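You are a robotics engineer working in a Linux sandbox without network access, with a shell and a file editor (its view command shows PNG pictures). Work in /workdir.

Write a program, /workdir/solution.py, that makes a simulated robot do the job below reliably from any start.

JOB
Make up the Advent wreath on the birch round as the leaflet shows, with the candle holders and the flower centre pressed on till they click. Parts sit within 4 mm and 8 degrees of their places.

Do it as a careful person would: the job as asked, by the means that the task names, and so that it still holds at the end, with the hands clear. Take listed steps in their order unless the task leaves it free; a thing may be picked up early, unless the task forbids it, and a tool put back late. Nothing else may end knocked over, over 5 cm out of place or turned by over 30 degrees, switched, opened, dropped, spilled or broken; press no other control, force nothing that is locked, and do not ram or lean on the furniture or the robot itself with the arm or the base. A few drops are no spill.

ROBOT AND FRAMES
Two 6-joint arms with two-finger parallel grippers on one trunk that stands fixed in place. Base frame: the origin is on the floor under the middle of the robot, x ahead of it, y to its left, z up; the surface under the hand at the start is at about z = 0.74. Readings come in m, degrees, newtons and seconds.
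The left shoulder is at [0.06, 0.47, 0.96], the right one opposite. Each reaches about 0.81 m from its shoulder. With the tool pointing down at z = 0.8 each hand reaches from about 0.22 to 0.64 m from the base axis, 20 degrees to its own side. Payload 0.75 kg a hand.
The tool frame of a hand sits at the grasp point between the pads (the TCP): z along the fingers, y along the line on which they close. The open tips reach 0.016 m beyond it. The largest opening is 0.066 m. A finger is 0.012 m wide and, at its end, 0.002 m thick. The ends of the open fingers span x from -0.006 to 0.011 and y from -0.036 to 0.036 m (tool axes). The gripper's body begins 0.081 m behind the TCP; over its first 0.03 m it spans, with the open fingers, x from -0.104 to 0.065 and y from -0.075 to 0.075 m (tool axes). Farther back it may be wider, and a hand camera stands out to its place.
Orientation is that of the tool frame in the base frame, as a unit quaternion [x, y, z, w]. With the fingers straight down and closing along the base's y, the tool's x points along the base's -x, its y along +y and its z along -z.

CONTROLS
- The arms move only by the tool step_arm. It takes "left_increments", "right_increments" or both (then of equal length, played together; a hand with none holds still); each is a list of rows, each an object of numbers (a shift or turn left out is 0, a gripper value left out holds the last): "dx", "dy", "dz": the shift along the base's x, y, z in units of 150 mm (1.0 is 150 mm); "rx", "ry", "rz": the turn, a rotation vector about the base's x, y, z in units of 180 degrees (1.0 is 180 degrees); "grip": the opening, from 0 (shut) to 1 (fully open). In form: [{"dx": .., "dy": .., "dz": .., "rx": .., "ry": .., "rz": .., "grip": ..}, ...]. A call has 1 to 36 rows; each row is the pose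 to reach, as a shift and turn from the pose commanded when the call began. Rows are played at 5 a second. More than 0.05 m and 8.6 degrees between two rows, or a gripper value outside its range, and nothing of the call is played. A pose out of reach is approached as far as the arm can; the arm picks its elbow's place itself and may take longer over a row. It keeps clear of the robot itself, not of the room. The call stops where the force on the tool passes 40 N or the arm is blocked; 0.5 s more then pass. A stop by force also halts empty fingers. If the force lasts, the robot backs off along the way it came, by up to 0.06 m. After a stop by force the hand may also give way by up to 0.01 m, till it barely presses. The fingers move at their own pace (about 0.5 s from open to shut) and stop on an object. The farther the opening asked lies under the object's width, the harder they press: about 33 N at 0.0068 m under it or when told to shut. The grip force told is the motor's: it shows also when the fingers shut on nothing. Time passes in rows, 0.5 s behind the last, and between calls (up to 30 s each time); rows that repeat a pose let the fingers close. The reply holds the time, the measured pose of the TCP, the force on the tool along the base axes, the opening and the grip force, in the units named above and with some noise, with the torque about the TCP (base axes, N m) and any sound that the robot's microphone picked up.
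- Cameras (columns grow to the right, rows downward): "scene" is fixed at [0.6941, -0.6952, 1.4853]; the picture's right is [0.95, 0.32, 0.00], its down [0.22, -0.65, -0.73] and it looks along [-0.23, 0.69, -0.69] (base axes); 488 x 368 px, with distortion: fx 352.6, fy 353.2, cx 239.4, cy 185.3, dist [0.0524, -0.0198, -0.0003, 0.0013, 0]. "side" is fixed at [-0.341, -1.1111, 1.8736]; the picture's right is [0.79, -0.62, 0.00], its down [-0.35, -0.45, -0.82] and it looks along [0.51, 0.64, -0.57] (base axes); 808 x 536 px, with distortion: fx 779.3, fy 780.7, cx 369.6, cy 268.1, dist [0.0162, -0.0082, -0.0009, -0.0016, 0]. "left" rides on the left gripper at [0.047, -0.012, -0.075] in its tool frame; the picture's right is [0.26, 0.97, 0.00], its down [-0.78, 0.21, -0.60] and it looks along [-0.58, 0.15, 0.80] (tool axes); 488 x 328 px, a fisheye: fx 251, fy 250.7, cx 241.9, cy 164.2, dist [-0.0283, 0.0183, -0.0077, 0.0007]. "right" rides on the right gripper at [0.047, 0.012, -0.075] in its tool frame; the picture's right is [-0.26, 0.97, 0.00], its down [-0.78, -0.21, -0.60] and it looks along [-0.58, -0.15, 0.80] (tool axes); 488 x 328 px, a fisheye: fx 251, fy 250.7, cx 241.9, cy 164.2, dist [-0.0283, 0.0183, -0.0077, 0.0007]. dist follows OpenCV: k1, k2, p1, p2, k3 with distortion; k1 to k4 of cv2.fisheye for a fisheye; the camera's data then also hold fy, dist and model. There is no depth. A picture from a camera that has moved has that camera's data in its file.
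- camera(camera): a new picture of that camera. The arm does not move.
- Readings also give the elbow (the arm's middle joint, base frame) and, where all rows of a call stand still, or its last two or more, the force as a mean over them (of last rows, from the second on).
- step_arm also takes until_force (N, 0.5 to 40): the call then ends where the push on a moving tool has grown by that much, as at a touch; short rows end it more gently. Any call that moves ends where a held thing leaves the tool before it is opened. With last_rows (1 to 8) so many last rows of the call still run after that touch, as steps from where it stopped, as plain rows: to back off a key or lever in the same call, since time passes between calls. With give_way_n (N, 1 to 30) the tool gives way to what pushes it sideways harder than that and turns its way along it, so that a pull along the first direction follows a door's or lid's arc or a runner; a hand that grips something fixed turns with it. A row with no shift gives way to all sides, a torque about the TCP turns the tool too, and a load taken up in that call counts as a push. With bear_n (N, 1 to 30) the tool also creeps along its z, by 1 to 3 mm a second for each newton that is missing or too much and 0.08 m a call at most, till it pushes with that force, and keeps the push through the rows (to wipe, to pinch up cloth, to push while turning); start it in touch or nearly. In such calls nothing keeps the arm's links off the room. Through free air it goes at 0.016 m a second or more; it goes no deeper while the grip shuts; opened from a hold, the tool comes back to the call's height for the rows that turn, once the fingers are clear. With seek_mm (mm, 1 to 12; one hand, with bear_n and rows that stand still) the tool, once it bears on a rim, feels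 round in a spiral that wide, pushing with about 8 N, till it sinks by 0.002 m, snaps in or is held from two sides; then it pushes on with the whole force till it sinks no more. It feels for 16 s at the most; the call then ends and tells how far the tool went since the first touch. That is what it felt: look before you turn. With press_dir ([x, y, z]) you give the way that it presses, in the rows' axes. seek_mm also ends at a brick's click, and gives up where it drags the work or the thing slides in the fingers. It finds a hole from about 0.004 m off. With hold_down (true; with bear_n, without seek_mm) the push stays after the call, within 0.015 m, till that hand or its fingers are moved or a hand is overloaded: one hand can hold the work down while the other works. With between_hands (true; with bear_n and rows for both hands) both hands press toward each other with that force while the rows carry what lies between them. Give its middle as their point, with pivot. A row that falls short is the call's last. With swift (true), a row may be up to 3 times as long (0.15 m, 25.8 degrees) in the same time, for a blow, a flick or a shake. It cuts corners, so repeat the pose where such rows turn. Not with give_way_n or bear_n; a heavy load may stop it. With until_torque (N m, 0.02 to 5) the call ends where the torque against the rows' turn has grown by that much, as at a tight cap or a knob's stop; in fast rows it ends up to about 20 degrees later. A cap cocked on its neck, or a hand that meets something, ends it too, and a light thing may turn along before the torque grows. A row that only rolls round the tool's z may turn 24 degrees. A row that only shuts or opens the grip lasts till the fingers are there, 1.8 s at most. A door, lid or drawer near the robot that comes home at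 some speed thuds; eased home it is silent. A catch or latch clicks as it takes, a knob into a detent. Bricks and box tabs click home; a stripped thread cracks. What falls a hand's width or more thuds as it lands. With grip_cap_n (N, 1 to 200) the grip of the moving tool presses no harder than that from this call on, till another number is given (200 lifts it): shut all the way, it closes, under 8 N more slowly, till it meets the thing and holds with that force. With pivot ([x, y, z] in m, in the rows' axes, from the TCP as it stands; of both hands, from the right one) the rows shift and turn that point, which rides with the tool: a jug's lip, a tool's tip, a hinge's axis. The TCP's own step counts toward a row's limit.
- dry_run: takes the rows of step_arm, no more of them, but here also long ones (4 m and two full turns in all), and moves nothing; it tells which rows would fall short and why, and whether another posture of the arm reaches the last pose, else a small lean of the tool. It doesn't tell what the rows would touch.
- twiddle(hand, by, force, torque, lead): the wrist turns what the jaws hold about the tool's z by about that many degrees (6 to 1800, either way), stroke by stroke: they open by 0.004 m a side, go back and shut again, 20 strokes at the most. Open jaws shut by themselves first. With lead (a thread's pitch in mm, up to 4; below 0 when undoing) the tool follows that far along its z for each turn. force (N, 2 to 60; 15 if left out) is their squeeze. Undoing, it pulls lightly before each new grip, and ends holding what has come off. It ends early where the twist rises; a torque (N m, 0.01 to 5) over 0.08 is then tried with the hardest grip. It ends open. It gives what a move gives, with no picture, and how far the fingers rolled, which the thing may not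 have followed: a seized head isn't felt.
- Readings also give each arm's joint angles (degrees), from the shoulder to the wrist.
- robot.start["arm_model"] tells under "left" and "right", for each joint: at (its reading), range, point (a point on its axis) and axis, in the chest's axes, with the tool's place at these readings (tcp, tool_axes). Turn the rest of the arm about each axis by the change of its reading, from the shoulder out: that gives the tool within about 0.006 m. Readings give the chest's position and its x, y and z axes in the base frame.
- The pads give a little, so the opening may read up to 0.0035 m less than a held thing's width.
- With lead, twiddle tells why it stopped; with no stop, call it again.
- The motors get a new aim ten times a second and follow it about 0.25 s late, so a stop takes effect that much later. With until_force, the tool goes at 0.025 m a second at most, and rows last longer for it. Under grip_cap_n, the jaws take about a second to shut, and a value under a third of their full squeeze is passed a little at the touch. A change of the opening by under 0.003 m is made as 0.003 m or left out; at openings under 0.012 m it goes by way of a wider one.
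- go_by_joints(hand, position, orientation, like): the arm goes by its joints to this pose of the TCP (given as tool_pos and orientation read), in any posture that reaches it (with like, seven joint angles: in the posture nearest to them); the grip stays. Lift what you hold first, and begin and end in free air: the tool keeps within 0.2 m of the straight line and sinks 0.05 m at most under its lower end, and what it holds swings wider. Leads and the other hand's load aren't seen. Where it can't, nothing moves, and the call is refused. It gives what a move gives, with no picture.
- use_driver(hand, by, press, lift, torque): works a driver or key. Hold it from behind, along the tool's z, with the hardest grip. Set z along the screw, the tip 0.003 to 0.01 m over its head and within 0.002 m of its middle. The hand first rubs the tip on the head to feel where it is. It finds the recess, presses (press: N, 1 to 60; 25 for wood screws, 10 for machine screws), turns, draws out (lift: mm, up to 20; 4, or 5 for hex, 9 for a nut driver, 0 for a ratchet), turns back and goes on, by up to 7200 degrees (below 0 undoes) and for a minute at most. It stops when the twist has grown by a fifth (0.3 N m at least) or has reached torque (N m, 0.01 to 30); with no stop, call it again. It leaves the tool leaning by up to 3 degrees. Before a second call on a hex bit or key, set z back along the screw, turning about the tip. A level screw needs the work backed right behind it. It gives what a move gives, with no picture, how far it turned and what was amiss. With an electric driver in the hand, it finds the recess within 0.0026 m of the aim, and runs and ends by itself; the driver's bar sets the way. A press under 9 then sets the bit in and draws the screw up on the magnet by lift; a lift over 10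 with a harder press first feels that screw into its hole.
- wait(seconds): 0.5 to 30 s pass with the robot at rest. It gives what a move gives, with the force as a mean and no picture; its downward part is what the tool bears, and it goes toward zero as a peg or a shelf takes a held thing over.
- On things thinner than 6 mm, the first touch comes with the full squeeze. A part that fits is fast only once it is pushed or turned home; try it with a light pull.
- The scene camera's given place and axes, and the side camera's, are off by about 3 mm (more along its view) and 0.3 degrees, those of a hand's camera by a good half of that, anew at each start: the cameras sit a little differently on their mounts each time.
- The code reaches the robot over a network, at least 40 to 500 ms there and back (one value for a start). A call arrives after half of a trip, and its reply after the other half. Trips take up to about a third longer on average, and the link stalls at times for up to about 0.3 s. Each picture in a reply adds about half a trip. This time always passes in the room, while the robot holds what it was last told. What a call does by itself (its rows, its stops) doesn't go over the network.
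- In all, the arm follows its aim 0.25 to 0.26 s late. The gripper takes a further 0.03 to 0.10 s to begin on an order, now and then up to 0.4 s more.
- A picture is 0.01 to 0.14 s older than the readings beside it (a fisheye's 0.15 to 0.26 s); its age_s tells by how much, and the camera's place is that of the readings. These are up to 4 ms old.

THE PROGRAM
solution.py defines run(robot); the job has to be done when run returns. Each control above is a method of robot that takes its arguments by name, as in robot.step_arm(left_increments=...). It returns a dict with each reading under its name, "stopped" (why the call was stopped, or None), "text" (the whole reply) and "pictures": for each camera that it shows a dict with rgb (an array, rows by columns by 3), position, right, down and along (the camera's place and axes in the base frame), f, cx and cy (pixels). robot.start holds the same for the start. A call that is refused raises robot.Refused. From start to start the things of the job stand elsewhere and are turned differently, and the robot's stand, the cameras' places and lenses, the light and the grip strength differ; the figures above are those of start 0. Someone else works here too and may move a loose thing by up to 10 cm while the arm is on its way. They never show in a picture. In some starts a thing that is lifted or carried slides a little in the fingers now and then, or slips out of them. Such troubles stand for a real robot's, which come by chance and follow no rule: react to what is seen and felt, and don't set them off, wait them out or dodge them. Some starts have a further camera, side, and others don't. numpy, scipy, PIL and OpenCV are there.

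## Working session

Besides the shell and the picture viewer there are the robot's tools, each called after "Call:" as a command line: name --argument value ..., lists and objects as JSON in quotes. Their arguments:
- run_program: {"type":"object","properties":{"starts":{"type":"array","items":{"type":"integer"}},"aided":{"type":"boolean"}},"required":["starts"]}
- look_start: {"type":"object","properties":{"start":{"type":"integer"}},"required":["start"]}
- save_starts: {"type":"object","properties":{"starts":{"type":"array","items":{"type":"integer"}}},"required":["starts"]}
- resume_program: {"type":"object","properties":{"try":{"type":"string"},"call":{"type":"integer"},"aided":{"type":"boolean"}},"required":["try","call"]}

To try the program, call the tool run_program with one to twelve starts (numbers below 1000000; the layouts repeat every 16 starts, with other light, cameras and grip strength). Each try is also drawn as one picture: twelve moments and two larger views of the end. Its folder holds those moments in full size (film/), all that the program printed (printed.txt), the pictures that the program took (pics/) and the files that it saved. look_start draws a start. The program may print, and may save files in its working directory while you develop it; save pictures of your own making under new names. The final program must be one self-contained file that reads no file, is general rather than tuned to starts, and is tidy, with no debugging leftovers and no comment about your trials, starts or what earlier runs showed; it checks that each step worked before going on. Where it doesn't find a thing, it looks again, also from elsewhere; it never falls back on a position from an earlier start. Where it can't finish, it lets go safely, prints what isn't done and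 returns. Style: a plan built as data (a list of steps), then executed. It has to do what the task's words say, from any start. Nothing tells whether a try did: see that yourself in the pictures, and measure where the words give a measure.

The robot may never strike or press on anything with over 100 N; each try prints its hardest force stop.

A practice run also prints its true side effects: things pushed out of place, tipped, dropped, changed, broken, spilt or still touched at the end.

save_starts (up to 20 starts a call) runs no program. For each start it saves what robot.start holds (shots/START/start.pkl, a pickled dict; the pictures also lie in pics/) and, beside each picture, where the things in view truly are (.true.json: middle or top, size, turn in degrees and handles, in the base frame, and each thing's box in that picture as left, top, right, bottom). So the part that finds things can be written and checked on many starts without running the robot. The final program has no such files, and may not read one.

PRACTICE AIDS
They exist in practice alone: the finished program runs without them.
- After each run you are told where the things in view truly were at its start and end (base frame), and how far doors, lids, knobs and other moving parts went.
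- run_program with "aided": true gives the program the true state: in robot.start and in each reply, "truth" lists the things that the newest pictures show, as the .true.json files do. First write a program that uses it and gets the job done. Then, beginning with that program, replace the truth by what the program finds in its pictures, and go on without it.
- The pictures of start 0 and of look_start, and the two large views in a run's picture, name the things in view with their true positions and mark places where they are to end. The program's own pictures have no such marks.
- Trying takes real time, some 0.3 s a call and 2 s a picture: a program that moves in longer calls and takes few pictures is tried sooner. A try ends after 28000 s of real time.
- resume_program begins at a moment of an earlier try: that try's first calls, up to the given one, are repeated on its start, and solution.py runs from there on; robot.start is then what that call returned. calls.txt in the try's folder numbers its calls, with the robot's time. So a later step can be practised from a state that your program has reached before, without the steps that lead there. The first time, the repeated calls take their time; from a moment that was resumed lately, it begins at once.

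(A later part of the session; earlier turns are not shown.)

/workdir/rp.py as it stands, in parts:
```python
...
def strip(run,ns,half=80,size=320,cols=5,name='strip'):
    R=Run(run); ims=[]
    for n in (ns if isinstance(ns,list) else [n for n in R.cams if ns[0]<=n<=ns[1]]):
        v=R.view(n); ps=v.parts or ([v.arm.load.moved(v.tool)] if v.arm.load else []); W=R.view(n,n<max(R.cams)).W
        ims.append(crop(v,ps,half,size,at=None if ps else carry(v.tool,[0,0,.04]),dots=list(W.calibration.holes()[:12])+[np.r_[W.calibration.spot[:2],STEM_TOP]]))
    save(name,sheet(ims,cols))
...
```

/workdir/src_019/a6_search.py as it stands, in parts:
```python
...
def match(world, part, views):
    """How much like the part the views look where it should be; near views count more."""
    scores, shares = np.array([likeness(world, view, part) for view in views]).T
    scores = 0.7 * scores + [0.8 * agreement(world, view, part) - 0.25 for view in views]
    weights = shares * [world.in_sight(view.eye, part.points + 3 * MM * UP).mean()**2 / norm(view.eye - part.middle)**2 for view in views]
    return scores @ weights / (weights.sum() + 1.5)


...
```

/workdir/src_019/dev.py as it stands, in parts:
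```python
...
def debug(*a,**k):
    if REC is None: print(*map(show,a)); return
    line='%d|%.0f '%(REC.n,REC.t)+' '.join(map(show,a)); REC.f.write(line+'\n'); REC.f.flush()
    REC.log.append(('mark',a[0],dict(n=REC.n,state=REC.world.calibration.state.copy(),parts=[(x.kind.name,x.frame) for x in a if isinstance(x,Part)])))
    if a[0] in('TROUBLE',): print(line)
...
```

```bash
cd /workdir; cat src/a9_actions.py; cat src/dev.py src/e12.py
```

```text
# ----------------------------------------------------------------- finding

INSPECTION = ((-45, 42), (45, 42), (0, 28), (-85, 30), (85, 30), (0, 70))
# Spots on the table, from the middle of the mat, and the side to look from.
SURVEY = [(-0.12, -0.22, -30), (-0.10, -0.36, 0), (0.08, -0.38, -35), (0.02, -0.30, 10), (0.14, -0.20, -10), (0.0, -0.19, 40),
          (-0.18, 0.12, 0), (-0.05, 0.19, -30), (0.13, 0.18, 10), (0.04, 0.26, 40), (0.14, 0.34, -25), (0.14, 0.50, -10),
          (0.11, 0.56, -40), (0.03, 0.40, -30), (-0.03, 0.32, 35), (-0.13, 0.40, 0), (-0.15, 0.28, 40), (-0.22, 0.32, -20)]
OUTSKIRTS = [(-0.24, 0.18, 20), (-0.22, 0.0, -10), (-0.05, 0.0, 0), (0.12, 0.0, 0), (-0.24, -0.18, 0), (-0.22, -0.4, 0), (-0.24, 0.5, 0)]
AROUND = [(0, 0, -25), (0, 0, 35), (0.07, 0, 0), (0, 0.08, -20), (-0.07, 0, 20), (0, -0.08, 20)]


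def nearest_arm(world, point):
    return min(world.arms, key=lambda arm: norm(arm.shoulder - point))


def tour(world, frame, stops, turned=0):
    """Views of spots on the table that are given in a frame."""
    for x, y, aside in stops:
        spot = np.r_[carry(frame, [x, y, 0])[:2], 0.775]
        view = look_at(world, nearest_arm(world, spot), spot, (aside + turned) * DEG, 58 * DEG, 0.28)
        if view:
            yield view


def search(world, kinds, views=()):
    """Look for the missing parts of some kinds: where one was last seen, then all over the table from new sides."""
    last = [part for part in world.vanished if part.kind in kinds][-1:]
    sights = [tour(world, pose(part.middle), AROUND) for part in last]
    sights += [tour(world, world.mat, SURVEY[::-1] + OUTSKIRTS, world.arms[0].random.choice([-40, -20, 20, 40]))]
    sights, views = chain(*sights), list(views)
    while any(map(world.missing, kinds)) and (more := list(islice(sights, 3 if len(views) < 6 else 6))):
        views += more
        take_stock(world, views, kinds)
        debug('search', len(views), [world.missing(kind) for kind in kinds])
    world.vanished = [part for part in world.vanished if not (part.kind in kinds and world.missing(part.kind))]


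def inspect(world, part):
    """Look closely at a loose part till its pose is certain, and put that pose in the world."""
    arm, others, views, merit = nearest_arm(world, part.middle), world.without(part), [], 0
    for aside, dip in INSPECTION:
        view = look_at(world, arm, part.middle, aside * DEG, dip * DEG, 0.12 + 1.5 * part.kind.radius)
        views += unmixed(others, [view] if view else [], part.kind)
        if view and len(views) > 1:
            found, merit, certain = recognise(others, part.kind, part.middle, views)
            debug('inspect', found, merit, certain)
            if certain or merit < 0.15:
                break
    if merit < 0.25:
        raise world.lose(part)
    world.loose = others.loose + [found]
    return found


def follow_round(world, views, slack, cup=None):
    """Place the round anew by its open holes, or by one of its holders."""
    calibration, sightings = world.calibration, []
    for view in views:
        if cup is None:
            holes = set(range(12)) - {place.hole for place in world.filled}
            sightings.append(calibration.sighting(view, holes, max(slack, 2 * MM)))
            continue
        expected = cup.part.moved(world.wreath)
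        seen = fit(world, expected, [view], doubt([3 * MM, 3 * MM, 1 * MM], 0.5 * DEG))
        if agreement(world, view, seen) > 0.25:
            sightings.append((view, view.project(calibration.holes()[[cup.hole]] + seen.middle - expected.middle), [cup.hole]))
    agreed = calibration.follow(sightings, slack)
    debug('holes', [list(map(int, s[2])) for s in sightings], calibration.miss, calibration.spot / [MM, MM, DEG])
    return agreed


def locate_round(world):
    """Look at the round and place it anew, however far it has slid."""
    calibration = world.calibration
    for aside in (0, 40, -40):
        view = look_at(world, world.arms[0], calibration.middle, aside * DEG, 58 * DEG, 0.28)
        if view and (found := find_round(view)):
            spot, pixels, holes = found
            if calibration.follow([(view, pixels, (holes + round((spot[2] - calibration.spot[2]) / (30 * DEG))) % 12)], 0.03):
                return True
    return bool(view) and follow_round(world, [view], 5 * MM)


# ---------------------------------------------------------------- handling

PADS = 0.01 * UP


def approach(world, grasp):
    """Bring the open hand to just before a grasp and take a picture."""
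    travel(world, grasp.arm, shifted(grasp.tool, 0.04 * way_back(grasp.tool)), opening=grasp.opening, rest=1)
    return grasp.arm.look()


def close_in(arm, tool):
    """Slide the open fingers into a grasp and shut them; tells the tool frame just before."""
    back, target = way_back(tool), carry(tool, PADS)
    arm.line(shifted(tool, 0.02 * back), pace=0.008)
    arm.settle(PADS, target + 0.016 * back, [2.5 * MM] * 3, 4)
    arm.steer(PADS, target + 0.006 * back)
    arm.settle(PADS, target, [1.2 * MM, 1.2 * MM, 0.9 * MM], 6)
    debug('close_in', arm.offset(PADS, target) / MM, turn_of(arm.tool[:3, :3] @ tool[:3, :3].T) / DEG)
    if norm(arm.offset(PADS, target)) > 5 * MM:
        raise Trouble("something is in the fingers' way")
    before = arm.tool
    arm.set_grip(0)
    return before


def let_go(arm, opening):
    """Open the fingers and draw them back."""
    arm.load = None
    arm.set_grip(opening)
    arm.line(shifted(arm.tool, 0.04 * way_back(arm.tool)), pace=0.007, rest=1)


def check_load(world, arm):
    if arm.width < width_of(arm.load.kind) / 2:
        part, arm.load = arm.load.moved(arm.tool), None
        raise world.lose(part)


def pick_up(world, part, grasp):
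    world.tried.append(grasp.tool)
    arm, view = grasp.arm, approach(world, grasp)
    seen = fit(world, part, [view], doubt([1.5 * MM, 1.5 * MM, 0.7 * MM], 1 * DEG), (8, 4, 2, 2))
    debug('pre-grasp', seen.change_from(part) / np.repeat([MM, DEG], 3), likeness(world, view, seen))
    if likeness(world, view, seen)[0] < 0.15 or norm(seen.middle - part.middle) > 5 * MM:
        raise Trouble(f"the {part.kind.name} is not where it was")
    held = seen.moved(inverse(close_in(arm, shifted(grasp.tool, seen.middle - part.middle))))
    debug('grip', arm.width / MM)
    if abs(arm.width + 1 * MM - width_of(part.kind)) > ((7 if part.kind is CONE else 4) + 15 * abs(held.axis[1])) * MM:
        let_go(arm, grasp.opening + 0.008)
        raise Trouble(f"the fingers missed the {part.kind.name}")
    world.loose.remove(part)
    arm.load = held.moved(pose([0, -held.middle[1], 0]))
    arm.line(shifted(arm.tool, 0.04 * UP), pace=0.005, rest=1)
    check_load(world, arm)


def lay_down(world, arm):
    """Lay the load on a free patch, turned so that it is easy to take again."""
    for _, tool, opening in layings(world, arm, arm.load)[:1]:
        world.tried.append(tool)
        travel(world, arm, shifted(tool, 0.025 * UP), rest=1)
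        check_load(world, arm)
        point = arm.load.middle
        arm.line(shifted(tool, 0.008 * UP), pace=0.006, rest=1)
        arm.sink(point, carry(tool, point) - 1 * MM * UP, 2)
        world.loose.append(arm.load.moved(arm.tool))
        debug('laid', world.loose[-1])
        return let_go(arm, opening + 0.008)
    raise Trouble(f"no room to lay the {arm.load.kind.name} down")


def turn_about(world, part):
    """Take a part in any way and lay it down more handily."""
    options = ([grasp for arm in world.arms for grasp in grasps(world, arm, part, ALL_LEANS) if grasp.cost < 9]
               or [grasp for arm in world.arms for grasp in rough_grasps(world, arm, part)]
               or [grasp for arm in world.arms for grasp in rough_grasps(world.narrowed(), arm, part)])
    if not options:
        raise Trouble(f"the {part.kind.name} can't be gripped")
    handy = min(HANDY_TILTS[part.kind]) * DEG
    grasp = min(options, key=lambda grasp: grasp.cost + max(abs(grasp.lean) - handy - (42 if grasp.lean > 0 else 32) * DEG, 0) / (5 * DEG))
    debug('TURN', part, grasp.arm.side, grasp.lean / DEG, grasp.cost)
    pick_up(world, part, grasp)
    lay_down(world, grasp.arm)


def recover(world):
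    """After trouble, get the hands up and empty."""
    for arm in world.arms:
        for _ in range(3):
            with suppress(Trouble):
                arm.hold()
                if arm.load:
                    check_load(world, arm)
                elif arm.width < 0.05:
                    arm.set_grip(arm.width + 0.012)
                if arm.tool[2, 3] < 0.88:
                    arm.line(raised(arm, arm.tool, 0.04), pace=0.006)
                if arm.load:
                    lay_down(world, arm)
                break


# -------------------------------------------------------------- setting in

# Sideways offsets in mm for one try after another.
TRIALS = [(0, 0), (0, 0), (0.9, 0), (-0.5, 0.8), (-0.5, -0.8), (0, 0), (0.8, 1.3), (-1.5, 0), (0.8, -1.3)]


def mouth_of(world, place):
    return np.r_[place.part.moved(world.wreath).foot[:2], place.mouth]


def watch(world, arm, place):
    """Bring the other hand's camera to where it sees the load and its place from the side."""
    helper, mouth = arm.other, mouth_of(world, place) + 4 * MM * UP
    room = np.vstack([carry(shifted(arm.tool, shift), np.vstack([arm.shape, hand_points(arm.width + 0.016)]))
                      for shift in (0 * UP, (place.foot - place.mouth - 0.016) * UP, 0.04 * way_back(arm.tool))])
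    facing, across = bearing(np.cross(arm.tool[:3, 1], UP)), (140 if place.kind.leaves else 120) * DEG
    aside = min((wrap(facing + side * across - bearing(mouth - helper.shoulder)) for side in (-1, 1)), key=abs)
    if not face(world, helper, mouth, aside, (40 if place.kind.leaves else 26) * DEG, 0.17, room):
        raise Trouble("no side view of the place")


def measure(world, arm, place, slack=0.5 * MM):
    """Find the load and its place in both cameras; tells where the load's foot is from the mouth."""
    check_load(world, arm)
    own, side = arm.look(), arm.other.look()
    load = arm.load.moved(own.tool)
    hiding = [load.points + shift * UP for shift in (0, -1.5 * MM)]
    cup = next((other for other in world.filled if other.kind is HOLDER and other.hole == place.hole), None)
    if not follow_round(world, [own.without(*hiding), side.without(*own.fingers, *hiding)], slack, cup) and slack > 1 * MM:
        raise Trouble("the round is not where it was")
    own, side = own.place(), side.place()
    held, score = in_hand(world, [own, unhidden(world, side.without(*own.fingers), load.middle)], arm.load)
    debug('in hand', held.change_from(arm.load) / np.repeat([MM, DEG], 3), score, held.moved(own.tool), 'off', arm.offset(held.foot, mouth_of(world, place)) / MM)
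    if score < 0.1:
        raise Trouble(f"the {place.kind.name} has slipped in the fingers")
    arm.load = held
    return arm.offset(held.foot, mouth_of(world, place))


def line_up(world, arm, place):
    """Bring the load upright to just over its place, from above; tells the tool frame at the end of the way in, and the opening."""
    for attempt in range(5):
        options = placings(world, arm, place, arm.load)
        if not options:
            raise Trouble(f"no way to set the {place.kind.name} in as it is held")
        miss = arm.offset(arm.load.foot, mouth_of(world, place))
        near = norm(miss[:2]) < 0.02 and miss[2] < 0.04

        def twist(tool):
            return norm(turn_of(tool[:3, :3] @ arm.tool[:3, :3].T))

        _, seated, opening = min(options, key=lambda option: option[0] + (20 if near else 1) * twist(option[1]))
        tool = shifted(seated, (place.mouth - place.foot + 0.012) * UP)
        if near and twist(tool) < 15 * DEG:
            arm.line(shifted(tool, 0.01 * UP), pace=0.006)
        else:
            travel(world, arm, shifted(tool, 0.01 * UP))
            watch(world, arm, place)
        arm.line(tool, pace=0.004, rest=1)
        miss = measure(world, arm, place, 2 * MM)
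        load = arm.load.moved(arm.tool)
        spin = wrap(load.change_from(place.part.moved(world.wreath))[5], 2 * np.pi / place.kind.leaves) if place.kind.leaves else 0
        if max(load.tilt, abs(spin)) < (3 + 0.5 * attempt) * DEG and miss[2] > 4 * MM:
            break
    return seated, opening


def dip(arm, mouth):
    """Come down on a mouth in steps that take out the foot's sideways error; tells whether it is met."""
    for _ in range(16):
        miss = arm.offset(arm.load.foot, mouth)
        aside, height = norm(miss[:2]), miss[2]
        debug('hover', miss / MM)
        if height < 0.8 * MM:
            return aside < 1.5 * MM or height < -2 * MM
        if aside < 0.55 * MM and height < 4.5 * MM:
            level, weight = -1.5 * MM, 0.5
        elif aside < 0.3 * height and height > 4.5 * MM:
            level, weight = 0.55 * height, 0.5
        else:
            level, weight = max(height - 1 * MM, 2.5 * MM), 0.25
        arm.steer(arm.load.foot, mouth + level * UP, (1, 1, weight))
    return False


def enter(world, arm, place):
    """Start the load into its place; tells the opening to let go with and the push."""
    for trial in TRIALS:
        seated, opening = line_up(world, arm, place)
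        push, aside = 0.0, np.r_[trial, 0] * MM
        for force in (3, 6) if dip(arm, mouth_of(world, place) + aside) else ():
            push = arm.sink(arm.load.foot, mouth_of(world, place) + aside - 4.5 * MM * UP, force, push)
            miss = measure(world, arm, place)
            if arm.clicked or (miss[2] < -2.5 * MM and norm(miss[:2]) < 3 * MM):
                return opening, push
            if miss[2] > -1 * MM or norm(miss[:2]) > 1.2 * MM:
                break
        debug('blocked')
        world.tried.append(seated)
        arm.line(shifted(arm.tool, 0.01 * UP), pace=0.003)
    raise Trouble(f"the {place.kind.name} won't go in")


def bring_home(world, arm, place, push):
    """Take a load that has started in down to its seat. If it is to click, press it, gripping anew as needed."""
    load, foot = arm.load, place.part.moved(world.wreath).foot
    height = load.kind.height if load.kind is HOLDER else (PADS - load.foot) @ load.axis
    pivot, seat = load.foot + height * load.axis, foot + height * UP
    arm.sink(pivot, seat + (2.5 if load.kind.leaves else 0.5) * MM * UP, 4, push)
    for inward in (0.7, 0.2, 1.2) if place.clicks else ():
        arm.press(pivot, seat, inward)
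        if arm.clicked:
            break
        arm.relax()
        arm.set_grip(arm.width + 6 * MM)
        arm.set_grip(0)
    arm.relax()


def fault(seen, target, patience):
    """How far a part is out of its place, as a share of what is allowed."""
    change = seen.change_from(target)
    spin = wrap(change[5], 2 * np.pi / seen.kind.leaves) if seen.kind.leaves else 0
    return max(norm(change[:3]) / (3.5 * MM), seen.tilt / (7 * DEG), abs(spin) / (6 * DEG)) / (1 + 0.25 * patience)


def set_in(world, arm, place):
    """Put the load in its place, press it home if it is to click, and see that it sits."""
    with world.calibration.supple():
        arm.clicked = False
        opening, push = enter(world, arm, place)
        bring_home(world, arm, place, push)
        world.filled.append(place)
        let_go(arm, opening)
        views = [arm.look(), arm.other.look()]
        views[1] = views[1].without(*views[0].fingers)
        follow_round(world, views, 1 * MM)
        target = place.part.moved(world.wreath)
        seen = fit(world, target, views, doubt([1 * MM, 1 * MM, 5 * MM], 4 * DEG))
        there = max(likeness(world, view, seen)[0] for view in views) > 0.2
        debug('placed', seen.change_from(target) / np.repeat([MM, DEG], 3), [round(float(likeness(world, view, seen)[0]), 2) for view in views], arm.clicked, seen)
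    if not (arm.clicked if place.clicks else there and fault(seen, target, world.redone.count(place)) < 1):
        world.filled.remove(place)
        world.redone.append(place)
        world.loose.append(seen)
        raise Trouble(f"the {place.kind.name} doesn't sit")


import pickle, time, traceback
np.set_printoptions(precision=1, suppress=True, linewidth=220)
REC = None
class Rec:
    """dev recorder"""
    def __init__(s, robot):
        s._r=robot; s.start=robot.start; s.Refused=robot.Refused; s.log=[]; s.n=0; s.t=0; s.world=None; s.f=open('debug.txt','w')
    def __getattr__(s, name):
        f=getattr(s._r,name)
        def g(**kw):
            o=f(**kw); s.n+=1; s.t=o.get('time',s.t)
            e={k:v for k,v in o.items()}; e['n']=s.n
            if name=='camera':
                e['pictures']={c:{**p,'rgb':cv2.imencode('.jpg',p['rgb'],[1,97,cv2.IMWRITE_JPEG_SAMPLING_FACTOR,cv2.IMWRITE_JPEG_SAMPLING_FACTOR_444])[1]} for c,p in o['pictures'].items()}
                w=s.world; e['q']={a.side:a.q for a in w.arms}; e['world']=dict(state=w.calibration.state.copy(),loose=[(p.kind.name,p.frame) for p in w.loose],filled=[(p.kind.name,p.part.frame) for p in w.filled],
                    arms={a.side:(a.mount,a.white,a.width,a.load and (a.load.kind.name,a.load.frame)) for a in w.arms})
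            s.log.append((name,kw,e))
            ex=[l for l in o['text'].split('\n') if not l.startswith(('left_','right_','chest','time','taken','truth')) and 'joints allow' not in l and 'stops so far' not in l]
            if ex or o['stopped']: debug('   #',o['stopped'],[l[:260] for l in ex])
            return o
        return g
def show(x):
    if isinstance(x,Part): return '<%s foot %s tilt %.0f az %.0f>'%(x.kind.name,x.foot/MM,x.tilt/DEG,bearing(x.axis if not x.kind.leaves else x.frame[:3,0])/DEG)
    if isinstance(x,(float,np.floating)): return '%.2f'%x
    if isinstance(x,tuple): return '('+' '.join(map(show,x))+')'
    return str(x)
def debug(*a,**k):
    if REC is None: print(*map(show,a)); return
    line='%d|%.0f '%(REC.n,REC.t)+' '.join(map(show,a)); REC.f.write(line+'\n'); REC.f.flush()
    REC.log.append(('mark',a[0],dict(n=REC.n,state=REC.world.calibration.state.copy(),parts=[(x.kind.name,x.frame) for x in a if isinstance(x,Part)])))
    if a[0] in('TROUBLE',): print(line)
_World=World
class World(_World):
    def __init__(s,arms):
        super().__init__(arms)
        if REC: REC.world=s
_run=run
def run(robot):
    global REC
    REC=Rec(robot); t0=time.process_time()
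    try: (globals().get('main') or _run)(REC)
    except Exception: debug('TROUBLE',traceback.format_exc())
    finally: pickle.dump(REC.log,open('log.pkl','wb')); print('cpu %.0f s, filled %d'%(time.process_time()-t0,len(REC.world.filled)))
def overview(world):
    debug('review')
    for arm in world.arms:
        for aside in (-45,0,45): look_at(world,arm,world.calibration.middle+.02*UP,aside*DEG,48*DEG,.27)
def main(robot):
    world = World([Arm(robot, "left"), Arm(robot, "right")])
    for done, (name, action, *details) in enumerate(PLAN[:-1]+[('review',overview)]+PLAN[-1:]+[('review',overview)]):
        try:
            action(world, *details)
        except Trouble as trouble:
            debug('TROUBLE','STEP FAILED',name,trouble)
            recover(world)
            if done<3: break
        except Exception:
            debug('TROUBLE',traceback.format_exc()[-600:]); recover(world)
    for arm in world.arms:
        with suppress(Trouble):
            park(world, arm)
```

View /workdir/v/a.png

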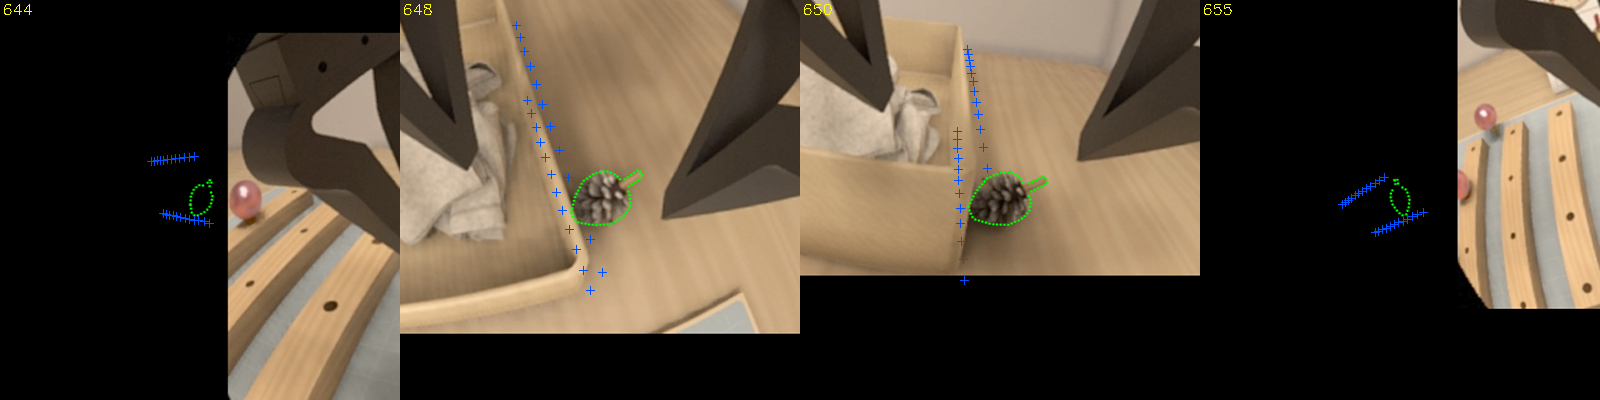

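```bash
cd /workdir; cat t79.py; cat ed.py; cat rp.py; cat dl2.py; python dl2.py 019_start32 380-720 "MOVE,TURN,TROUBLE,placed,blocked,in hand,inspect,grip,laid" | cut -c1-220
```

```text
from rp import *
R=Run('019_start42'); v=R.view(min(n for n in R.cams if n>650)); W=v.W; arm=W.arms[0]; p=[q for q in W.loose if q.kind is CONE][0]; print(show(p),W.calibration.mat/[MM,MM,DEG])
for lee in (9,12,15,18):
    N=copy(W); N.station=[(f,h-[lee*MM,lee*MM,0]) for f,h in STATION_BLOCKS]; G=sorted(rough_grasps(N,arm,p),key=lambda g:g.cost)
    print(lee,len(G),*['c%.1f dir%s y%s off%s'%(g.cost,g.tool[:3,2].round(2).tolist(),g.tool[:3,1].round(2).tolist(),carry(inverse(g.tool),p.middle)/MM) for g in G[:3]],sep='\n   ')
V=[R.view(n) for n in R.cams if 640<n<660]; V=[x for x in V if x.arm.side=='left'][:4]; fr,h=W.blocks[5]
E=np.array([[1,y,z] for y in np.linspace(-1,0,12) for z in (1,(0.74-fr[2,3])/h[2])])*h
save('a',sheet([crop(x,[p],160,400,dots=carry(fr,E)) for x in V],4))
import glob
def path(f): return '/workdir/'+f if '.' in f else glob.glob(f'/workdir/src/{f}*.py')[0]
def sub(f,a,b,c=1):
    f=path(f); s=open(f).read(); assert a in s,(f,a); open(f,'w').write(s.replace(a,b,c))
def cut(f,a,b,new=''):
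    f=path(f); s=open(f).read(); i=s.index(a); j=s.index(b,i+1) if b else len(s); open(f,'w').write(s[:i]+new+s[j:])
"""replay of dev runs"""
import glob,pickle,sys
for f in sorted(glob.glob('/workdir/src/a*.py'))+['/workdir/src/z_plan.py']: exec(open(f).read())
from common import save
np.set_printoptions(precision=1,suppress=True,linewidth=220)
def show(x):
    if isinstance(x,Part): return '<%s foot %s tilt %.0f az %.0f>'%(x.kind.name,x.foot/MM,x.tilt/DEG,bearing(x.axis)/DEG)
    return '%.2f'%x if isinstance(x,(float,np.floating)) else str(x)
def debug(*a,**k): print(*map(show,a))
KINDS={k.name:k for k in (GREEN,RED,HOLDER,CONE,BAUBLE,CANDLE,CENTRE)}
P=lambda x: x and Part(KINDS[x[0]],x[1])
class FA(Arm):
    def __init__(s,side): s.side=side; s.shoulder=np.array([.06,.47 if side=='left' else -.47,.96]); s.home=pose([0.36,0.5*np.sign(s.shoulder[1]),1.0],attitude(0,10*DEG))
class FP:
    def __init__(s,p): s.part=p; s.kind=p.kind; s.hole=None if norm(p.foot[:2])<.01 else int(round((bearing(p.foot)/DEG-45)/30))%12
class Run:
    def __init__(s,d):
        s.d=glob.glob(f'/workdir/runs/*{d}')[-1] if '_' in d else d; s.L=pickle.load(open(s.d+'/log.pkl','rb'))
        s.cams={e['n']:(k,e) for n,k,e in s.L if n=='camera' and k['camera']!='scene'}; s.calls={e['n']:(n,k,e) for n,k,e in s.L if n!='mark'}
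        s.marks=[(k,e['n'],[P(x) for x in e['parts']]) for n,k,e in s.L if n=='mark']
        s.last=list(s.cams.values())[-1][1]['world']
    def view(s,n,nxt=False):
        k,e=s.cams[n]; w=e['world']; W=World([FA('left'),FA('right')]); W.calibration.state[:]=w['state']
        if nxt: W.calibration.state[:]=s.cams[min(m for m in s.cams if m>n)][1]['world']['state']
        for a in W.arms: mb,a.white,a.width,l=w['arms'][a.side]; a.mount=mb; a.q=e['q'][a.side] if 'q' in e else backward(a.shoulder,camera_frame(e['pictures'][k['camera']])@inverse(mb)); a.load=P(l); a.white=s.last['arms'][a.side][1]
        W.loose=[P(x) for x in w['loose']]; W.filled=[FP(P(x)) for x in w['filled']]
        a=W.arms[k['camera']=='right']; p=dict(e['pictures'][a.side]); p['rgb']=cv2.imdecode(p['rgb'],1); v=View(p,a); a.q=v.q; v.W=W; v.n=n; v.truth=e.get('truth'); v.parts=[q for t,m,ps in s.marks if m==n for q in ps]
        return v
    def views(s,a,b): return [s.view(n) for n in s.cams if a<=n<=b]
def sheet(ims,n):
    ims=list(ims)
    while len(ims)%n: ims.append(np.zeros_like(ims[0]))
    return np.vstack([np.hstack(ims[i:i+n]) for i in range(0,len(ims),n)])
def crop(v,parts,half=80,size=320,txt='',at=None,dots=(),gain=True):
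    c=v.project(parts[0].middle if at is None else at); f=size/(2*half)
    im=cv2.warpAffine(v.rgb,np.array([[-f,0,size/2+f*c[0]],[0,-f,size/2+f*c[1]]]),(size,size),flags=cv2.INTER_CUBIC)
    if gain: im=(255*(im/255)**.7).astype(np.uint8)
    for p,col in zip(parts,((0,255,0),(0,255,255),(255,255,255))):
        for _,_,Q,_ in outline(v,p,3):
            for u in (c-v.project(Q))*f+size/2: cv2.circle(im,tuple(np.round(u*8).astype(int).tolist()),5,col,-1,cv2.LINE_AA,3)
    for d in dots:
        u=(c-v.project(d))*f+size/2; cv2.drawMarker(im,tuple(np.round(u).astype(int).tolist()),(0,80,255),cv2.MARKER_CROSS,9,1)
    cv2.putText(im,txt or str(v.n),(2,14),0,.5,(255,255,0),1); return im
def strip(run,ns,half=80,size=320,cols=5,name='strip'):
    R=Run(run); ims=[]
    for n in (ns if isinstance(ns,list) else [n for n in R.cams if ns[0]<=n<=ns[1]]):
        v=R.view(n); ps=v.parts or ([v.arm.load.moved(v.tool)] if v.arm.load else []); W=R.view(n,n<max(R.cams)).W
        ims.append(crop(v,ps,half,size,at=None if ps else carry(v.tool,[0,0,.04]),dots=list(W.calibration.holes()[:12])+[np.r_[W.calibration.spot[:2],STEM_TOP]]))
    save(name,sheet(ims,cols))
if __name__=='__main__':
    a=sys.argv; ns=tuple(map(int,a[2].split('-'))) if '-' in a[2] else list(map(int,a[2].split(',')))
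    strip(a[1],ns,*map(int,a[3:]))
import sys,glob,re
d=glob.glob(f'/workdir/runs/*{sys.argv[1]}')[-1]; a,b=map(int,sys.argv[2].split('-')) if len(sys.argv)>2 else (0,99999); keep=sys.argv[3].split(',') if len(sys.argv)>3 else 'MOVE,TURN,TROUBLE,placed,blocked,#,search,laid'.split(',')
out='';lasth=''
for l in open(d+'/debug.txt'):
    m=re.match(r'(\d+)\|(\d+) (.*)',l)
    if not m or not a<=int(m[1])<=b: continue
    t=m[3].strip()
    if not any(t.startswith(s) for s in keep): continue
    t=re.sub(r'\[\s+','[',re.sub(r'\s+',' ',t)); t=re.sub(r'<[a-z ]+ foot ','<',t).replace(' ]',']').replace('np.float32','')
    if t.startswith('in hand'):
        k=re.match(r'in hand \[.*?\] (\S+) <.*tilt (\d+).*off (.*)',t); out+=' %s:%s t%s'%(m[1],k[3],k[2])
    elif t.startswith(('peck','hover','lower')): out+=' '+t[0]+re.search(r'\[.*?\]',t)[0]
    elif t.startswith('#'):
        t=re.sub(r'out of reach, approached as far as the arm can: row \d+ \(row \d+: ','OOR ',t).replace('# None ','#'); k=re.sub(r'[\d.]+','',t)[:40]
        if 'snap' in t: out+=' SNAP@'+m[1]
        elif k==lasth: out+='+'
        else: out+=' '+m[1]+t[:110]
        lasth=k
    elif t.startswith('blocked'): out+=' blocked@'+m[1]
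    else: out+='\n'+m[1]+' '+t[:170]; lasth=''
print(out)
 385:[-0.7 0.7 -4.1] t1
395 placed [0. 0. 1.1 1.4 1.3 0.5] [0.95, 0.9] True <[402.4 137.2 760.1] tilt 2 az -48>
401 inspect <[574.2 499. 749.4] tilt 3 az 160> -0.18 False
401 TROUBLE lost sight of the pine cone pick
416 inspect <[454.2 342.9 751.3] tilt 0 az -163> 1.10 True
416 MOVE pine cone pick 10 left 35.00 2.61
423 grip 35.70 429:[-1.6 1. 10.6] t1 437:[5.4 -5.4 -3.3] t11 blocked@437 442:[-3. 3.8 8.] t3 446:[1.2 -1.1 13.9] t2 blocked@449 454:[-0.3 1.5 9.9] t0 462:[4.9 -4.1 -8.5] t9 blocked@462
463 TROUBLE no way to set the pine cone pick in as it is held
471 laid <[302.7 208.8 742.8] tilt 60 az -94>
480 inspect <[300.4 201.6 761.6] tilt 101 az -103> 0.84 False
482 inspect <[300. 201.7 762.4] tilt 102 az -102> 0.93 True
482 MOVE pine cone pick 1 left 60.00 6.69
493 grip 36.80 500:[0.6 0.8 12.1] t2 507:[0. -0.2 -6.1] t1
515 placed [0.1 -0.1 -0.5 -0.1 0.6 0.2] [0.74, 0.74] False <[498.3 171.8 757.5] tilt 1 az 8>
522 inspect <[524.7 342.6 751.4] tilt 0 az -160> 1.17 True
522 MOVE pine cone pick 10 left 40.00 4.09
529 grip 36.10 536:[-1.3 1.7 8.1] t5 540:[1.8 0.4 12.4] t1 blocked@542 547:[0.2 -0.8 11.4] t3 551:[0.8 -1.2 12.3] t1 558:[-0.2 0.9 -4.7] t4
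567 placed [0.2 -0.1 -0.6 1.1 0.5 0.] [0.61, 0.7] False <[583.6 54.6 757.5] tilt 1 az -64>
573 inspect <[734.6 371.5 762.3] tilt 100 az -53> 1.01 True
573 TURN <[734.6 371.5 762.3] tilt 100 az -53> left 131.52 9.67
582 grip 37.30
589 laid <[362.7 269.7 758.4] tilt 92 az -123>
595 inspect <[360.8 266.2 761.8] tilt 100 az -120> 1.10 True
595 MOVE pine cone pick 7 left 55.00 5.63
603 grip 36.10 610:[-1.5 3.4 12.] t0 blocked@626 631:[-0.9 1.5 10.8] t0 blocked@632 637:[-0.9 -0. 9.6] t0 648:[0.6 -2. -8.] t2
655 placed [1. -0.1 -0.3 -0.2 -2.2 0.] [0.47, 0.68] False <[467.1 -31.2 757.8] tilt 2 az 175>
661 inspect <[631.8 459.9 781.5] tilt 117 az 7> 0.83 True
661 TURN <[631.8 459.9 781.5] tilt 117 az 7> left 130.00 2.48
669 grip 36.00
677 laid <[315.6 169.5 752.5] tilt 76 az -120>
683 inspect <[315. 162.8 762.3] tilt 99 az -118> 1.08 True
683 MOVE pine cone pick 4 left 55.00 4.76
692 grip 36.00
695 TROUBLE no side view of the place
702 laid <[344.4 190.1 749.8] tilt 76 az 90>
716 inspect <[341.4 209.1 772.6] tilt 121 az 86> 1.10 True
716 TURN <[341.4 209.1 772.6] tilt 121 az 86> left -110.00 1.29
```

```bash
cd /workdir; cat sc.py; python dl2.py 019_start32 425-463 "hover,holes,in hand,blocked,sink" | cut -c1-900; python sc.py 019_start32 429,437,454,462 && echo ok
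```

```text
"""own+side crops with load and cup outlines: RUN n1,n2 [half]"""
from rp import *
def pairat(R,n):
    p=R.view(n).parts[0]; vs=[R.view(n-1),R.view(n)]
    st=[e['state'] for nm,a,e in R.L if nm=='mark' and a=='in hand' and e['n']==n][0]
    for v in vs: v.W.calibration.state[:]=st; v.place()
    return p,vs
if __name__=='__main__':
    R=Run(sys.argv[1]); ims=[]; ns=list(map(int,sys.argv[2].split(','))); h=int(sys.argv[3]) if len(sys.argv)>3 else 50
    for n in ns:
        p,vs=pairat(R,n); W=vs[0].W; cups=[q for q in W.parts if q.kind is HOLDER and norm((q.foot-p.foot)[:2])<.03]
        for v,hh in zip(vs,(h,h*.8)): ims.append(crop(v,[p]+cups if len(sys.argv)<5 else [],hh,360,at=p.foot+p.axis*.004,dots=[] if cups else W.calibration.holes()[:12]))
    save('a',sheet(ims[::2]+ims[1::2],len(ns)))

429 holes [[8, 11, 10], [2, 1]] 0.07 [482.5 70.3 4.8] 429:[-1.6 1. 10.6] t1 h[-1.6 1. 10.6] h[-0.5 0.7 1.5] h[0.3 0. 1.8] h[0.9 -0.2 0.8] h[0.8 -0.1 0.4]
434 sink [-0.2 -0.1 2.6] 0.18 [-7.3 6.4 2.4] [0.2 0.5 0.7 -0.2 0.2 0.4]
435 sink [-0.2 -0.2 -0.2] 0.29 [-4.1 3.7 2.8] [-0.1 0.4 0.3 0. 0.6 0.1]
437 holes [[8, 11], [2, 1]] 0.07 [482.5 70.2 4.8] 437:[5.4 -5.4 -3.3] t11 blocked@437
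442 holes [[8, 11], [10, 2, 1]] 0.08 [482.6 70. 4.9] 442:[-3. 3.8 8.] t3
446 holes [[8, 11, 10], [10, 2, 1]] 0.10 [482.6 69.9 4.9] 446:[1.2 -1.1 13.9] t2 h[1.2 -1.1 13.9] h[-0.2 0.8 7.1] h[-0.1 0.6 3.] h[-1.2 1.3 -0.5] blocked@449
454 holes [[8, 11], [10, 2, 1]] 0.14 [482.9 70.1 4.9] 454:[-0.3 1.5 9.9] t0 h[-1.2 1.5 9.9] h[-0.9 1.2 1.3] h[-0.1 0.1 1.6] h[-0.5 0.5 -1.2]
458 sink [0.6 -0.9 2.9] 0.91 [-9.8 5.1 4.3] [-0.1 0.3 -0. 0.2 0.8 -0.]
459 sink [0.8 -1.1 2.7] 1.98 [-8. 5.7 5.5] [-0.2 0.1 0.4 0.2 0.6 -0.1]
460 sink [-0.8 -0.5 -4.6] 0.33 [5. -3.6 -0.2] [-0. 1.5 -0.3 0.1 0.2 0.3]
462 holes [[8, 11], [2, 1]] 0.17 [482.7 70.3 5.] 462:[4.9 -4.1 -8.5] t9 blocked@462
ok
```

View /workdir/v/a.png

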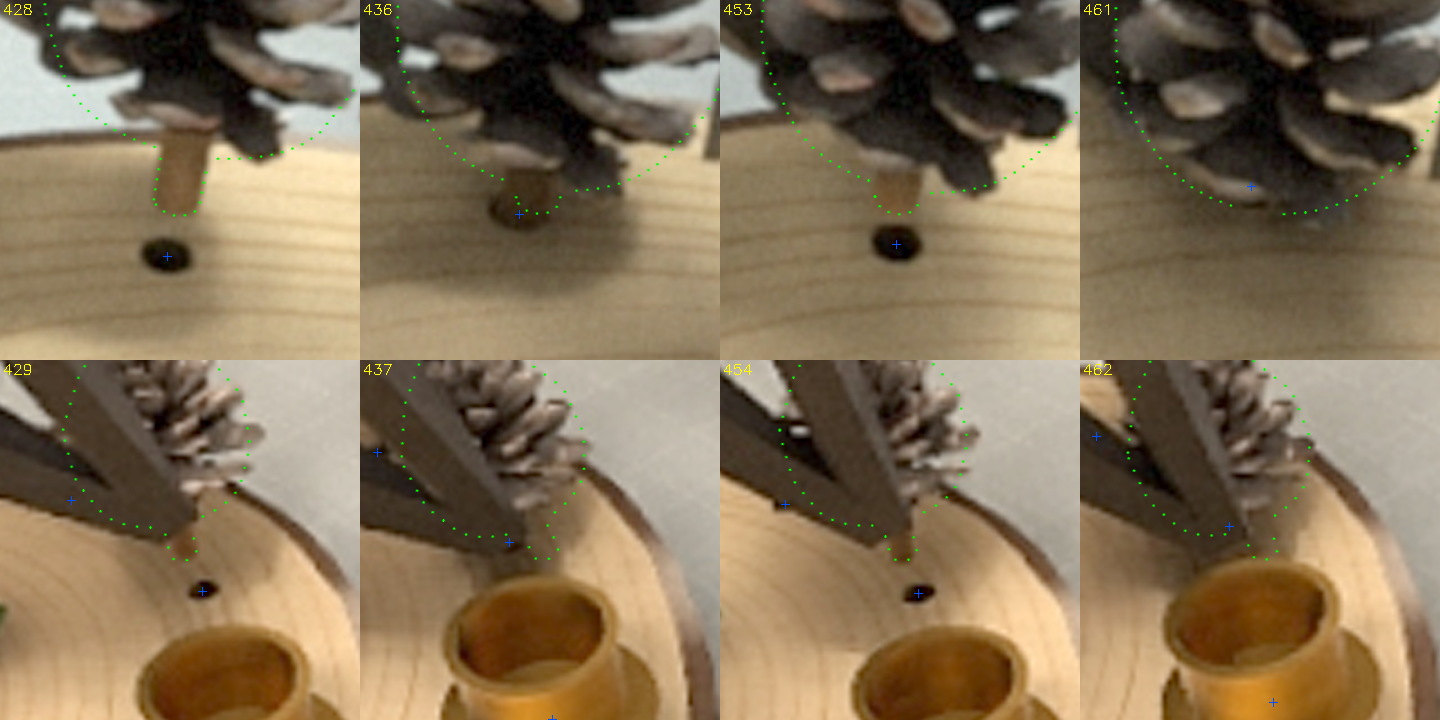

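```bash
cd /workdir; cat > t80.py <<'E'
import glob,re,sys,numpy as np
for d in sorted(glob.glob(f'runs/{sys.argv[1]}_start*')):
    L=[re.match(r'(\d+)\|(\d+) (.*)',l) for l in open(d+'/debug.txt')]; L=[(int(m[1]),m[3].strip()) for m in L if m]
    L=[x for x in L if not x[1].startswith(('nudge','got','#','holes'))]; kind=None; out=[]
    for i,(n,t) in enumerate(L):
        if t.startswith('MOVE'): kind=t.split()[2] if t.split()[1]!='bauble' else 'bauble'
        if t.startswith('in hand') and L[i-1][1].startswith('sink') and i+1<len(L) and L[i+1][1]=='blocked':
            k=re.match(r'in hand \[.*?\] (\S+) <.*tilt (\d+).*off (.*)',t); s=re.match(r'sink \[(.*?)\] (\S+)',L[i-1][1])
            out.append('%s@%d %s t%s push%s'%(kind,n,re.sub(r'\s+',' ',k[3]),k[2],s[2]))
    print(d[-7:],'; '.join(out))
E
python t80.py 019; cat t77.py; python t77.py 019
```

```text
start32 centre@211 [ 0.6 0.2 -1.5] t3 push6.06; cone@437 [ 5.4 -5.4 -3.3] t11 push0.29; cone@462 [ 4.9 -4.1 -8.5] t9 push0.33; candle@1136 [ 0.3 -1.4 -0.9] t3 push1.50; candle@1155 [-0.6 -0.8 -0.6] t1 push1.64; candle@1171 [ 1.8 -0.3 -1.4] t2 push3.06; candle@1190 [-0.5 1. -1.9] t2 push6.76; candle@1207 [-1.8 -0.3 -0.1] t1 push0.77; candle@1252 [-1.1 -0.5 -0.5] t2 push0.07; candle@1408 [-0.4 0.6 -1. ] t3 push0.00; candle@1467 [-2.5 -2.2 -5.7] t2 push0.58; candle@1479 [-2.6 -2.3 -8.8] t1 push0.08; candle@1496 [ 2.7 -0.5 -0.8] t2 push3.09
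start33 candle@965 [ 0.2 -1.6 -1.1] t4 push0.91; candle@982 [-0.3 -0.6 -1.1] t1 push0.19; candle@997 [-0.5 -0.4 -1.5] t1 push1.30; candle@1012 [-0.4 2.1 -2.4] t3 push0.17
start34 cone@491 [ 3.8 -0.4 -5.8] t7 push0.54; candle@849 [-1.3 -1.5 -0.8] t0 push0.64; candle@903 [-1.3 -0.8 -0. ] t1 push0.95; candle@914 [-0.9 -1. -0.4] t1 push0.37; candle@1014 [ 2.3 2.1 -3.5] t3 push0.52; candle@1068 [ 0.1 -0.7 -0.9] t2 push0.00; candle@1085 [ 0.8 -1.3 -0.9] t5 push0.99; candle@1154 [ 1.2 -1.4 -2.1] t3 push0.07; candle@1174 [-0.3 -2.5 -2.3] t4 push0.59
start35 holder@299 [-0.8 1.2 -1.5] t1 push3.16; holder@313 [ 0.2 0.2 -0.7] t0 push4.19; candle@777 [ 0.5 -1.5 -1. ] t3 push0.07; candle@789 [ 0.3 -0.8 -0.9] t2 push0.81; candle@801 [-0. -0.9 -0.7] t1 push0.28; candle@941 [ 1.2 1.2 -1.4] t3 push0.28; candle@955 [ 1.3 2.3 -1.2] t1 push0.65
start36 candle@1050 [-0.4 -1.2 -1.4] t3 push0.00
start37 
start38 centre@285 [ 0.9 -0.9 -1.6] t2 push3.54; candle@932 [ 0.5 -1.1 -1. ] t3 push0.00; candle@947 [ 0.3 1.1 -0.3] t1 push0.39; candle@965 [-0.6 1.3 -0.8] t4 push0.56; candle@977 [-0.5 1. -0.3] t2 push0.00; candle@994 [-0. -1.5 -0.8] t3 push0.02
start39 candle@952 [-1.2 -1. -0.8] t1 push0.00; candle@972 [-0.7 -1.5 -0.8] t3 push0.00; candle@992 [ 3.6 -1.9 -0.8] t1 push3.83; candle@1004 [-1.2 -0.8 -0.6] t2 push0.00; candle@1081 [-0.3 1.7 -1.4] t6 push1.25; candle@1189 [ 0.9 -1.6 0.5] t3 push3.90; candle@1257 [-0.3 -0.7 -1.2] t0 push0.81; candle@1272 [-0.7 -0.8 -1.3] t1 push0.00; candle@1287 [-0.2 -0.8 -1.1] t2 push0.08; candle@1312 [ 0.6 -0.4 -0.9] t1 push0.50; candle@1369 [ 0.6 1.9 -0.8] t3 push1.51; candle@1388 [ 0.6 2. -0.9] t5 push0.24; candle@1398 [ 0.6 2.2 -0.6] t1 push0.00; candle@1408 [ 0. 2. -0.4] t1 push0.42; candle@1420 [ 0.2 2.2 -1. ] t2 push0.33
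start42 holder@385 [ 0.3 0.9 -0.9] t2 push3.32; holder@403 [ 0.9 0.6 -1.3] t1 push6.48; cone@584 [ 1.2 -0.7 -2.4] t1 push3.06; candle@1202 [ 0.3 -1.7 -2.5] t2 push0.00
start43 holder@279 [-0.5 0. -1.4] t4 push6.92; candle@795 [-0.9 -0.2 -1.9] t3 push0.13; candle@808 [ 0.2 -0.7 -0.7] t2 push0.84; candle@823 [ 0.6 -0.2 -0.7] t1 push0.00; candle@838 [ 0.2 -0.4 -1.6] t1 push0.00; candle@859 [-0.7 -0.8 -1.1] t1 push0.02; candle@946 [ 0.2 2.2 -1.4] t6 push0.00; candle@964 [ 0.2 2.5 -0.9] t3 push0.27; candle@975 [-0.8 1.8 -0.5] t1 push0.98; candle@1091 [ 0.2 2.2 -1.6] t4 push0.98; candle@1103 [-0.2 2.1 -0.9] t1 push1.12; candle@1127 [ 0.6 2.2 -0.8] t2 push0.45
start44 petal@160 [ 0.3 0.3 -1.8] t1 push6.57; centre@246 [ 0.5 0.5 -1.6] t1 push6.94; bauble@720 [ 1.3 1.3 -1.2] t4 push3.33; bauble@737 [ 0.5 -1.3 -0.5] t1 push3.30; bauble@752 [ 1.4 -0.9 -0.3] t1 push3.53; candle@870 [-1.6 -2.1 -0.1] t1 push0.60; candle@939 [ 0.1 1.5 -1.3] t1 push0.00; candle@997 [ 0.9 -1.6 -1.6] t3 push0.47; candle@1012 [-0.2 1.3 -0.9] t0 push0.03; candle@1029 [-0.4 1.3 -0.2] t1 push0.37; candle@1046 [-0.9 1.7 -0.3] t2 push0.57; candle@1071 [-1. 0.3 -0.1] t1 push1.26; candle@1236 [-0.1 -0.9 -1.2] t3 push0.00; candle@1257 [ 0.2 -0.5 -1.6] t1 push1.09; candle@1269 [-0.6 -1.1 -1.4] t1 push0.78; candle@1283 [ 0.3 -1.4 -1.3] t2 push0.00
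start47 holder@316 [ 0.5 -0.7 -0.7] t2 push3.08; cone@832 [ 0.7 -0.7 -0.6] t0 push3.16; candle@1089 [ 2.1 1.5 -2.5] t4 push0.00
"""placed statistics of a batch"""
import glob,re,sys,numpy as np,collections
np.set_printoptions(precision=1,suppress=True,linewidth=200)
D=collections.defaultdict(list)
for d in sorted(glob.glob(f'runs/{sys.argv[1]}_start*')):
    for l in open(d+'/debug.txt'):
        m=re.match(r'(\d+)\|\d+ placed \[(.*?)\] \[(.*?)\] (\w+) <(.*?) foot',l)
        if m: D[m[5]].append((d.split('start')[1],m[1],np.array(m[2].split(),float),max(map(float,m[3].split(',')))))
for k,v in D.items():
    A=np.array([x[2] for x in v]); print(k,len(v),'mean',A.mean(0),'sd',A.std(0),'max',np.abs(A).max(0),'min like %.2f'%min(x[3] for x in v))
    if 'whorl' in k: print('   ',*['%s:%.1f'%(x[0],x[2][5]) for x in v])
    print('    worst',*['%s@%s%s'%(x[0],x[1],x[2]) for x in v if np.linalg.norm(x[2][:3])>2.5 or np.hypot(*x[2][3:5])>4.5])
green leaf whorl 13 mean [-0.3 -0.4  0.4  0.4 -0.1  1.2] sd [0.2 0.2 0.1 0.3 0.2 4.1] max [ 0.6  0.7  0.5  0.8  0.3 10.7] min like 0.95
    32:-5.8 33:2.2 34:2.3 35:1.1 36:-5.5 37:2.5 38:-0.1 39:-0.3 42:10.7 42:2.7 43:5.6 44:0.0 47:0.4
    worst
red petal whorl 15 mean [-0.4 -0.5  0.8 -0.2 -0.2  1.5] sd [0.2 0.5 0.1 0.4 0.3 4.2] max [0.9 0.9 1.  1.2 0.6 8.7] min like 0.82
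    32:-5.8 33:-0.9 34:3.9 35:3.0 36:2.1 37:5.0 38:8.7 38:2.8 39:2.6 42:-7.1 42:-0.6 43:1.1 44:3.7 47:6.3 47:-3.0
    worst
flower centre 12 mean [-0.3 -0.3  0.4 -0.2  0.3 -0.1] sd [0.3 0.3 0.3 1.2 1.  0.4] max [0.8 0.9 0.8 2.4 2.2 0.8] min like 0.91
    worst
candle holder 48 mean [ 0.1 -0.1  0.   0.3  0.5  0. ] sd [0.4 0.4 0.5 1.  0.9 0.3] max [1.  1.5 1.3 2.9 2.7 0.6] min like 0.89
    worst
pine cone pick 46 mean [ 0.1 -0.  -0.7 -0.3 -0.4  0. ] sd [0.5 0.3 0.8 1.  1.1 0.2] max [1.  0.9 2.  2.  2.7 0.5] min like 0.54
    worst
bauble pick 48 mean [ 0.  -0.1 -0.5  0.4 -0.3  0.1] sd [0.5 0.4 0.4 0.7 0.9 0.5] max [1.4 1.6 1.4 1.9 2.3 1.1] min like 0.89
    worst
red candle 51 mean [ 0.2 -0.1  1.8 -0.1  0.   0.2] sd [0.8 0.9 0.9 0.9 0.6 1.8] max [2.1 2.  4.8 2.1 2.  4.7] min like 0.55
    worst 33@1043[-0.3 -1.9  2.2  0.4  0.3  1.9] 35@827[-0.4 -2.   1.7  1.   0.1  0.5] 36@1115[-0.8 -1.3  2.  -0.3  0.1 -2.5] 37@1203[ 0.6  1.   3.8  0.6 -0.2  0. ] 37@1339[-0.4  0.6  2.5 -0.8 -0.1  1.3] 37@1415[ 0.1 -0.7  2.6 -0.3  0.1  0.1] 38@1026[ 1.1 -0.5  2.6  0.5  0.5 -1.2] 39@1026[ 0.4 -1.5  2.7  0.5  0.8  1.5] 39@1148[-0.6  1.3  4.8  0.3  0.1  0.2] 39@1446[ 2.1 -0.4  2.5 -0.9 -0.6  0.4] 42@1177[ 2.  -0.4  2.  -0.4  1.4  4.2] 42@1233[ 0.6 -0.9  2.6  1.4  0.2 -2.8] 43@895[ 0.7 -1.   2.4  0.6  0.4 -1.1] 44@966[-0.4  0.9  2.3  0.  -0.4  0.4] 44@1102[-0.9  0.8  3.4 -0.4 -0.4 -0.8] 47@1124[ 2.1  0.7  2.2 -1.9  2.   1.3] 47@1164[ 0.6  1.2  2.4  0.9  0.4 -0.8]
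```

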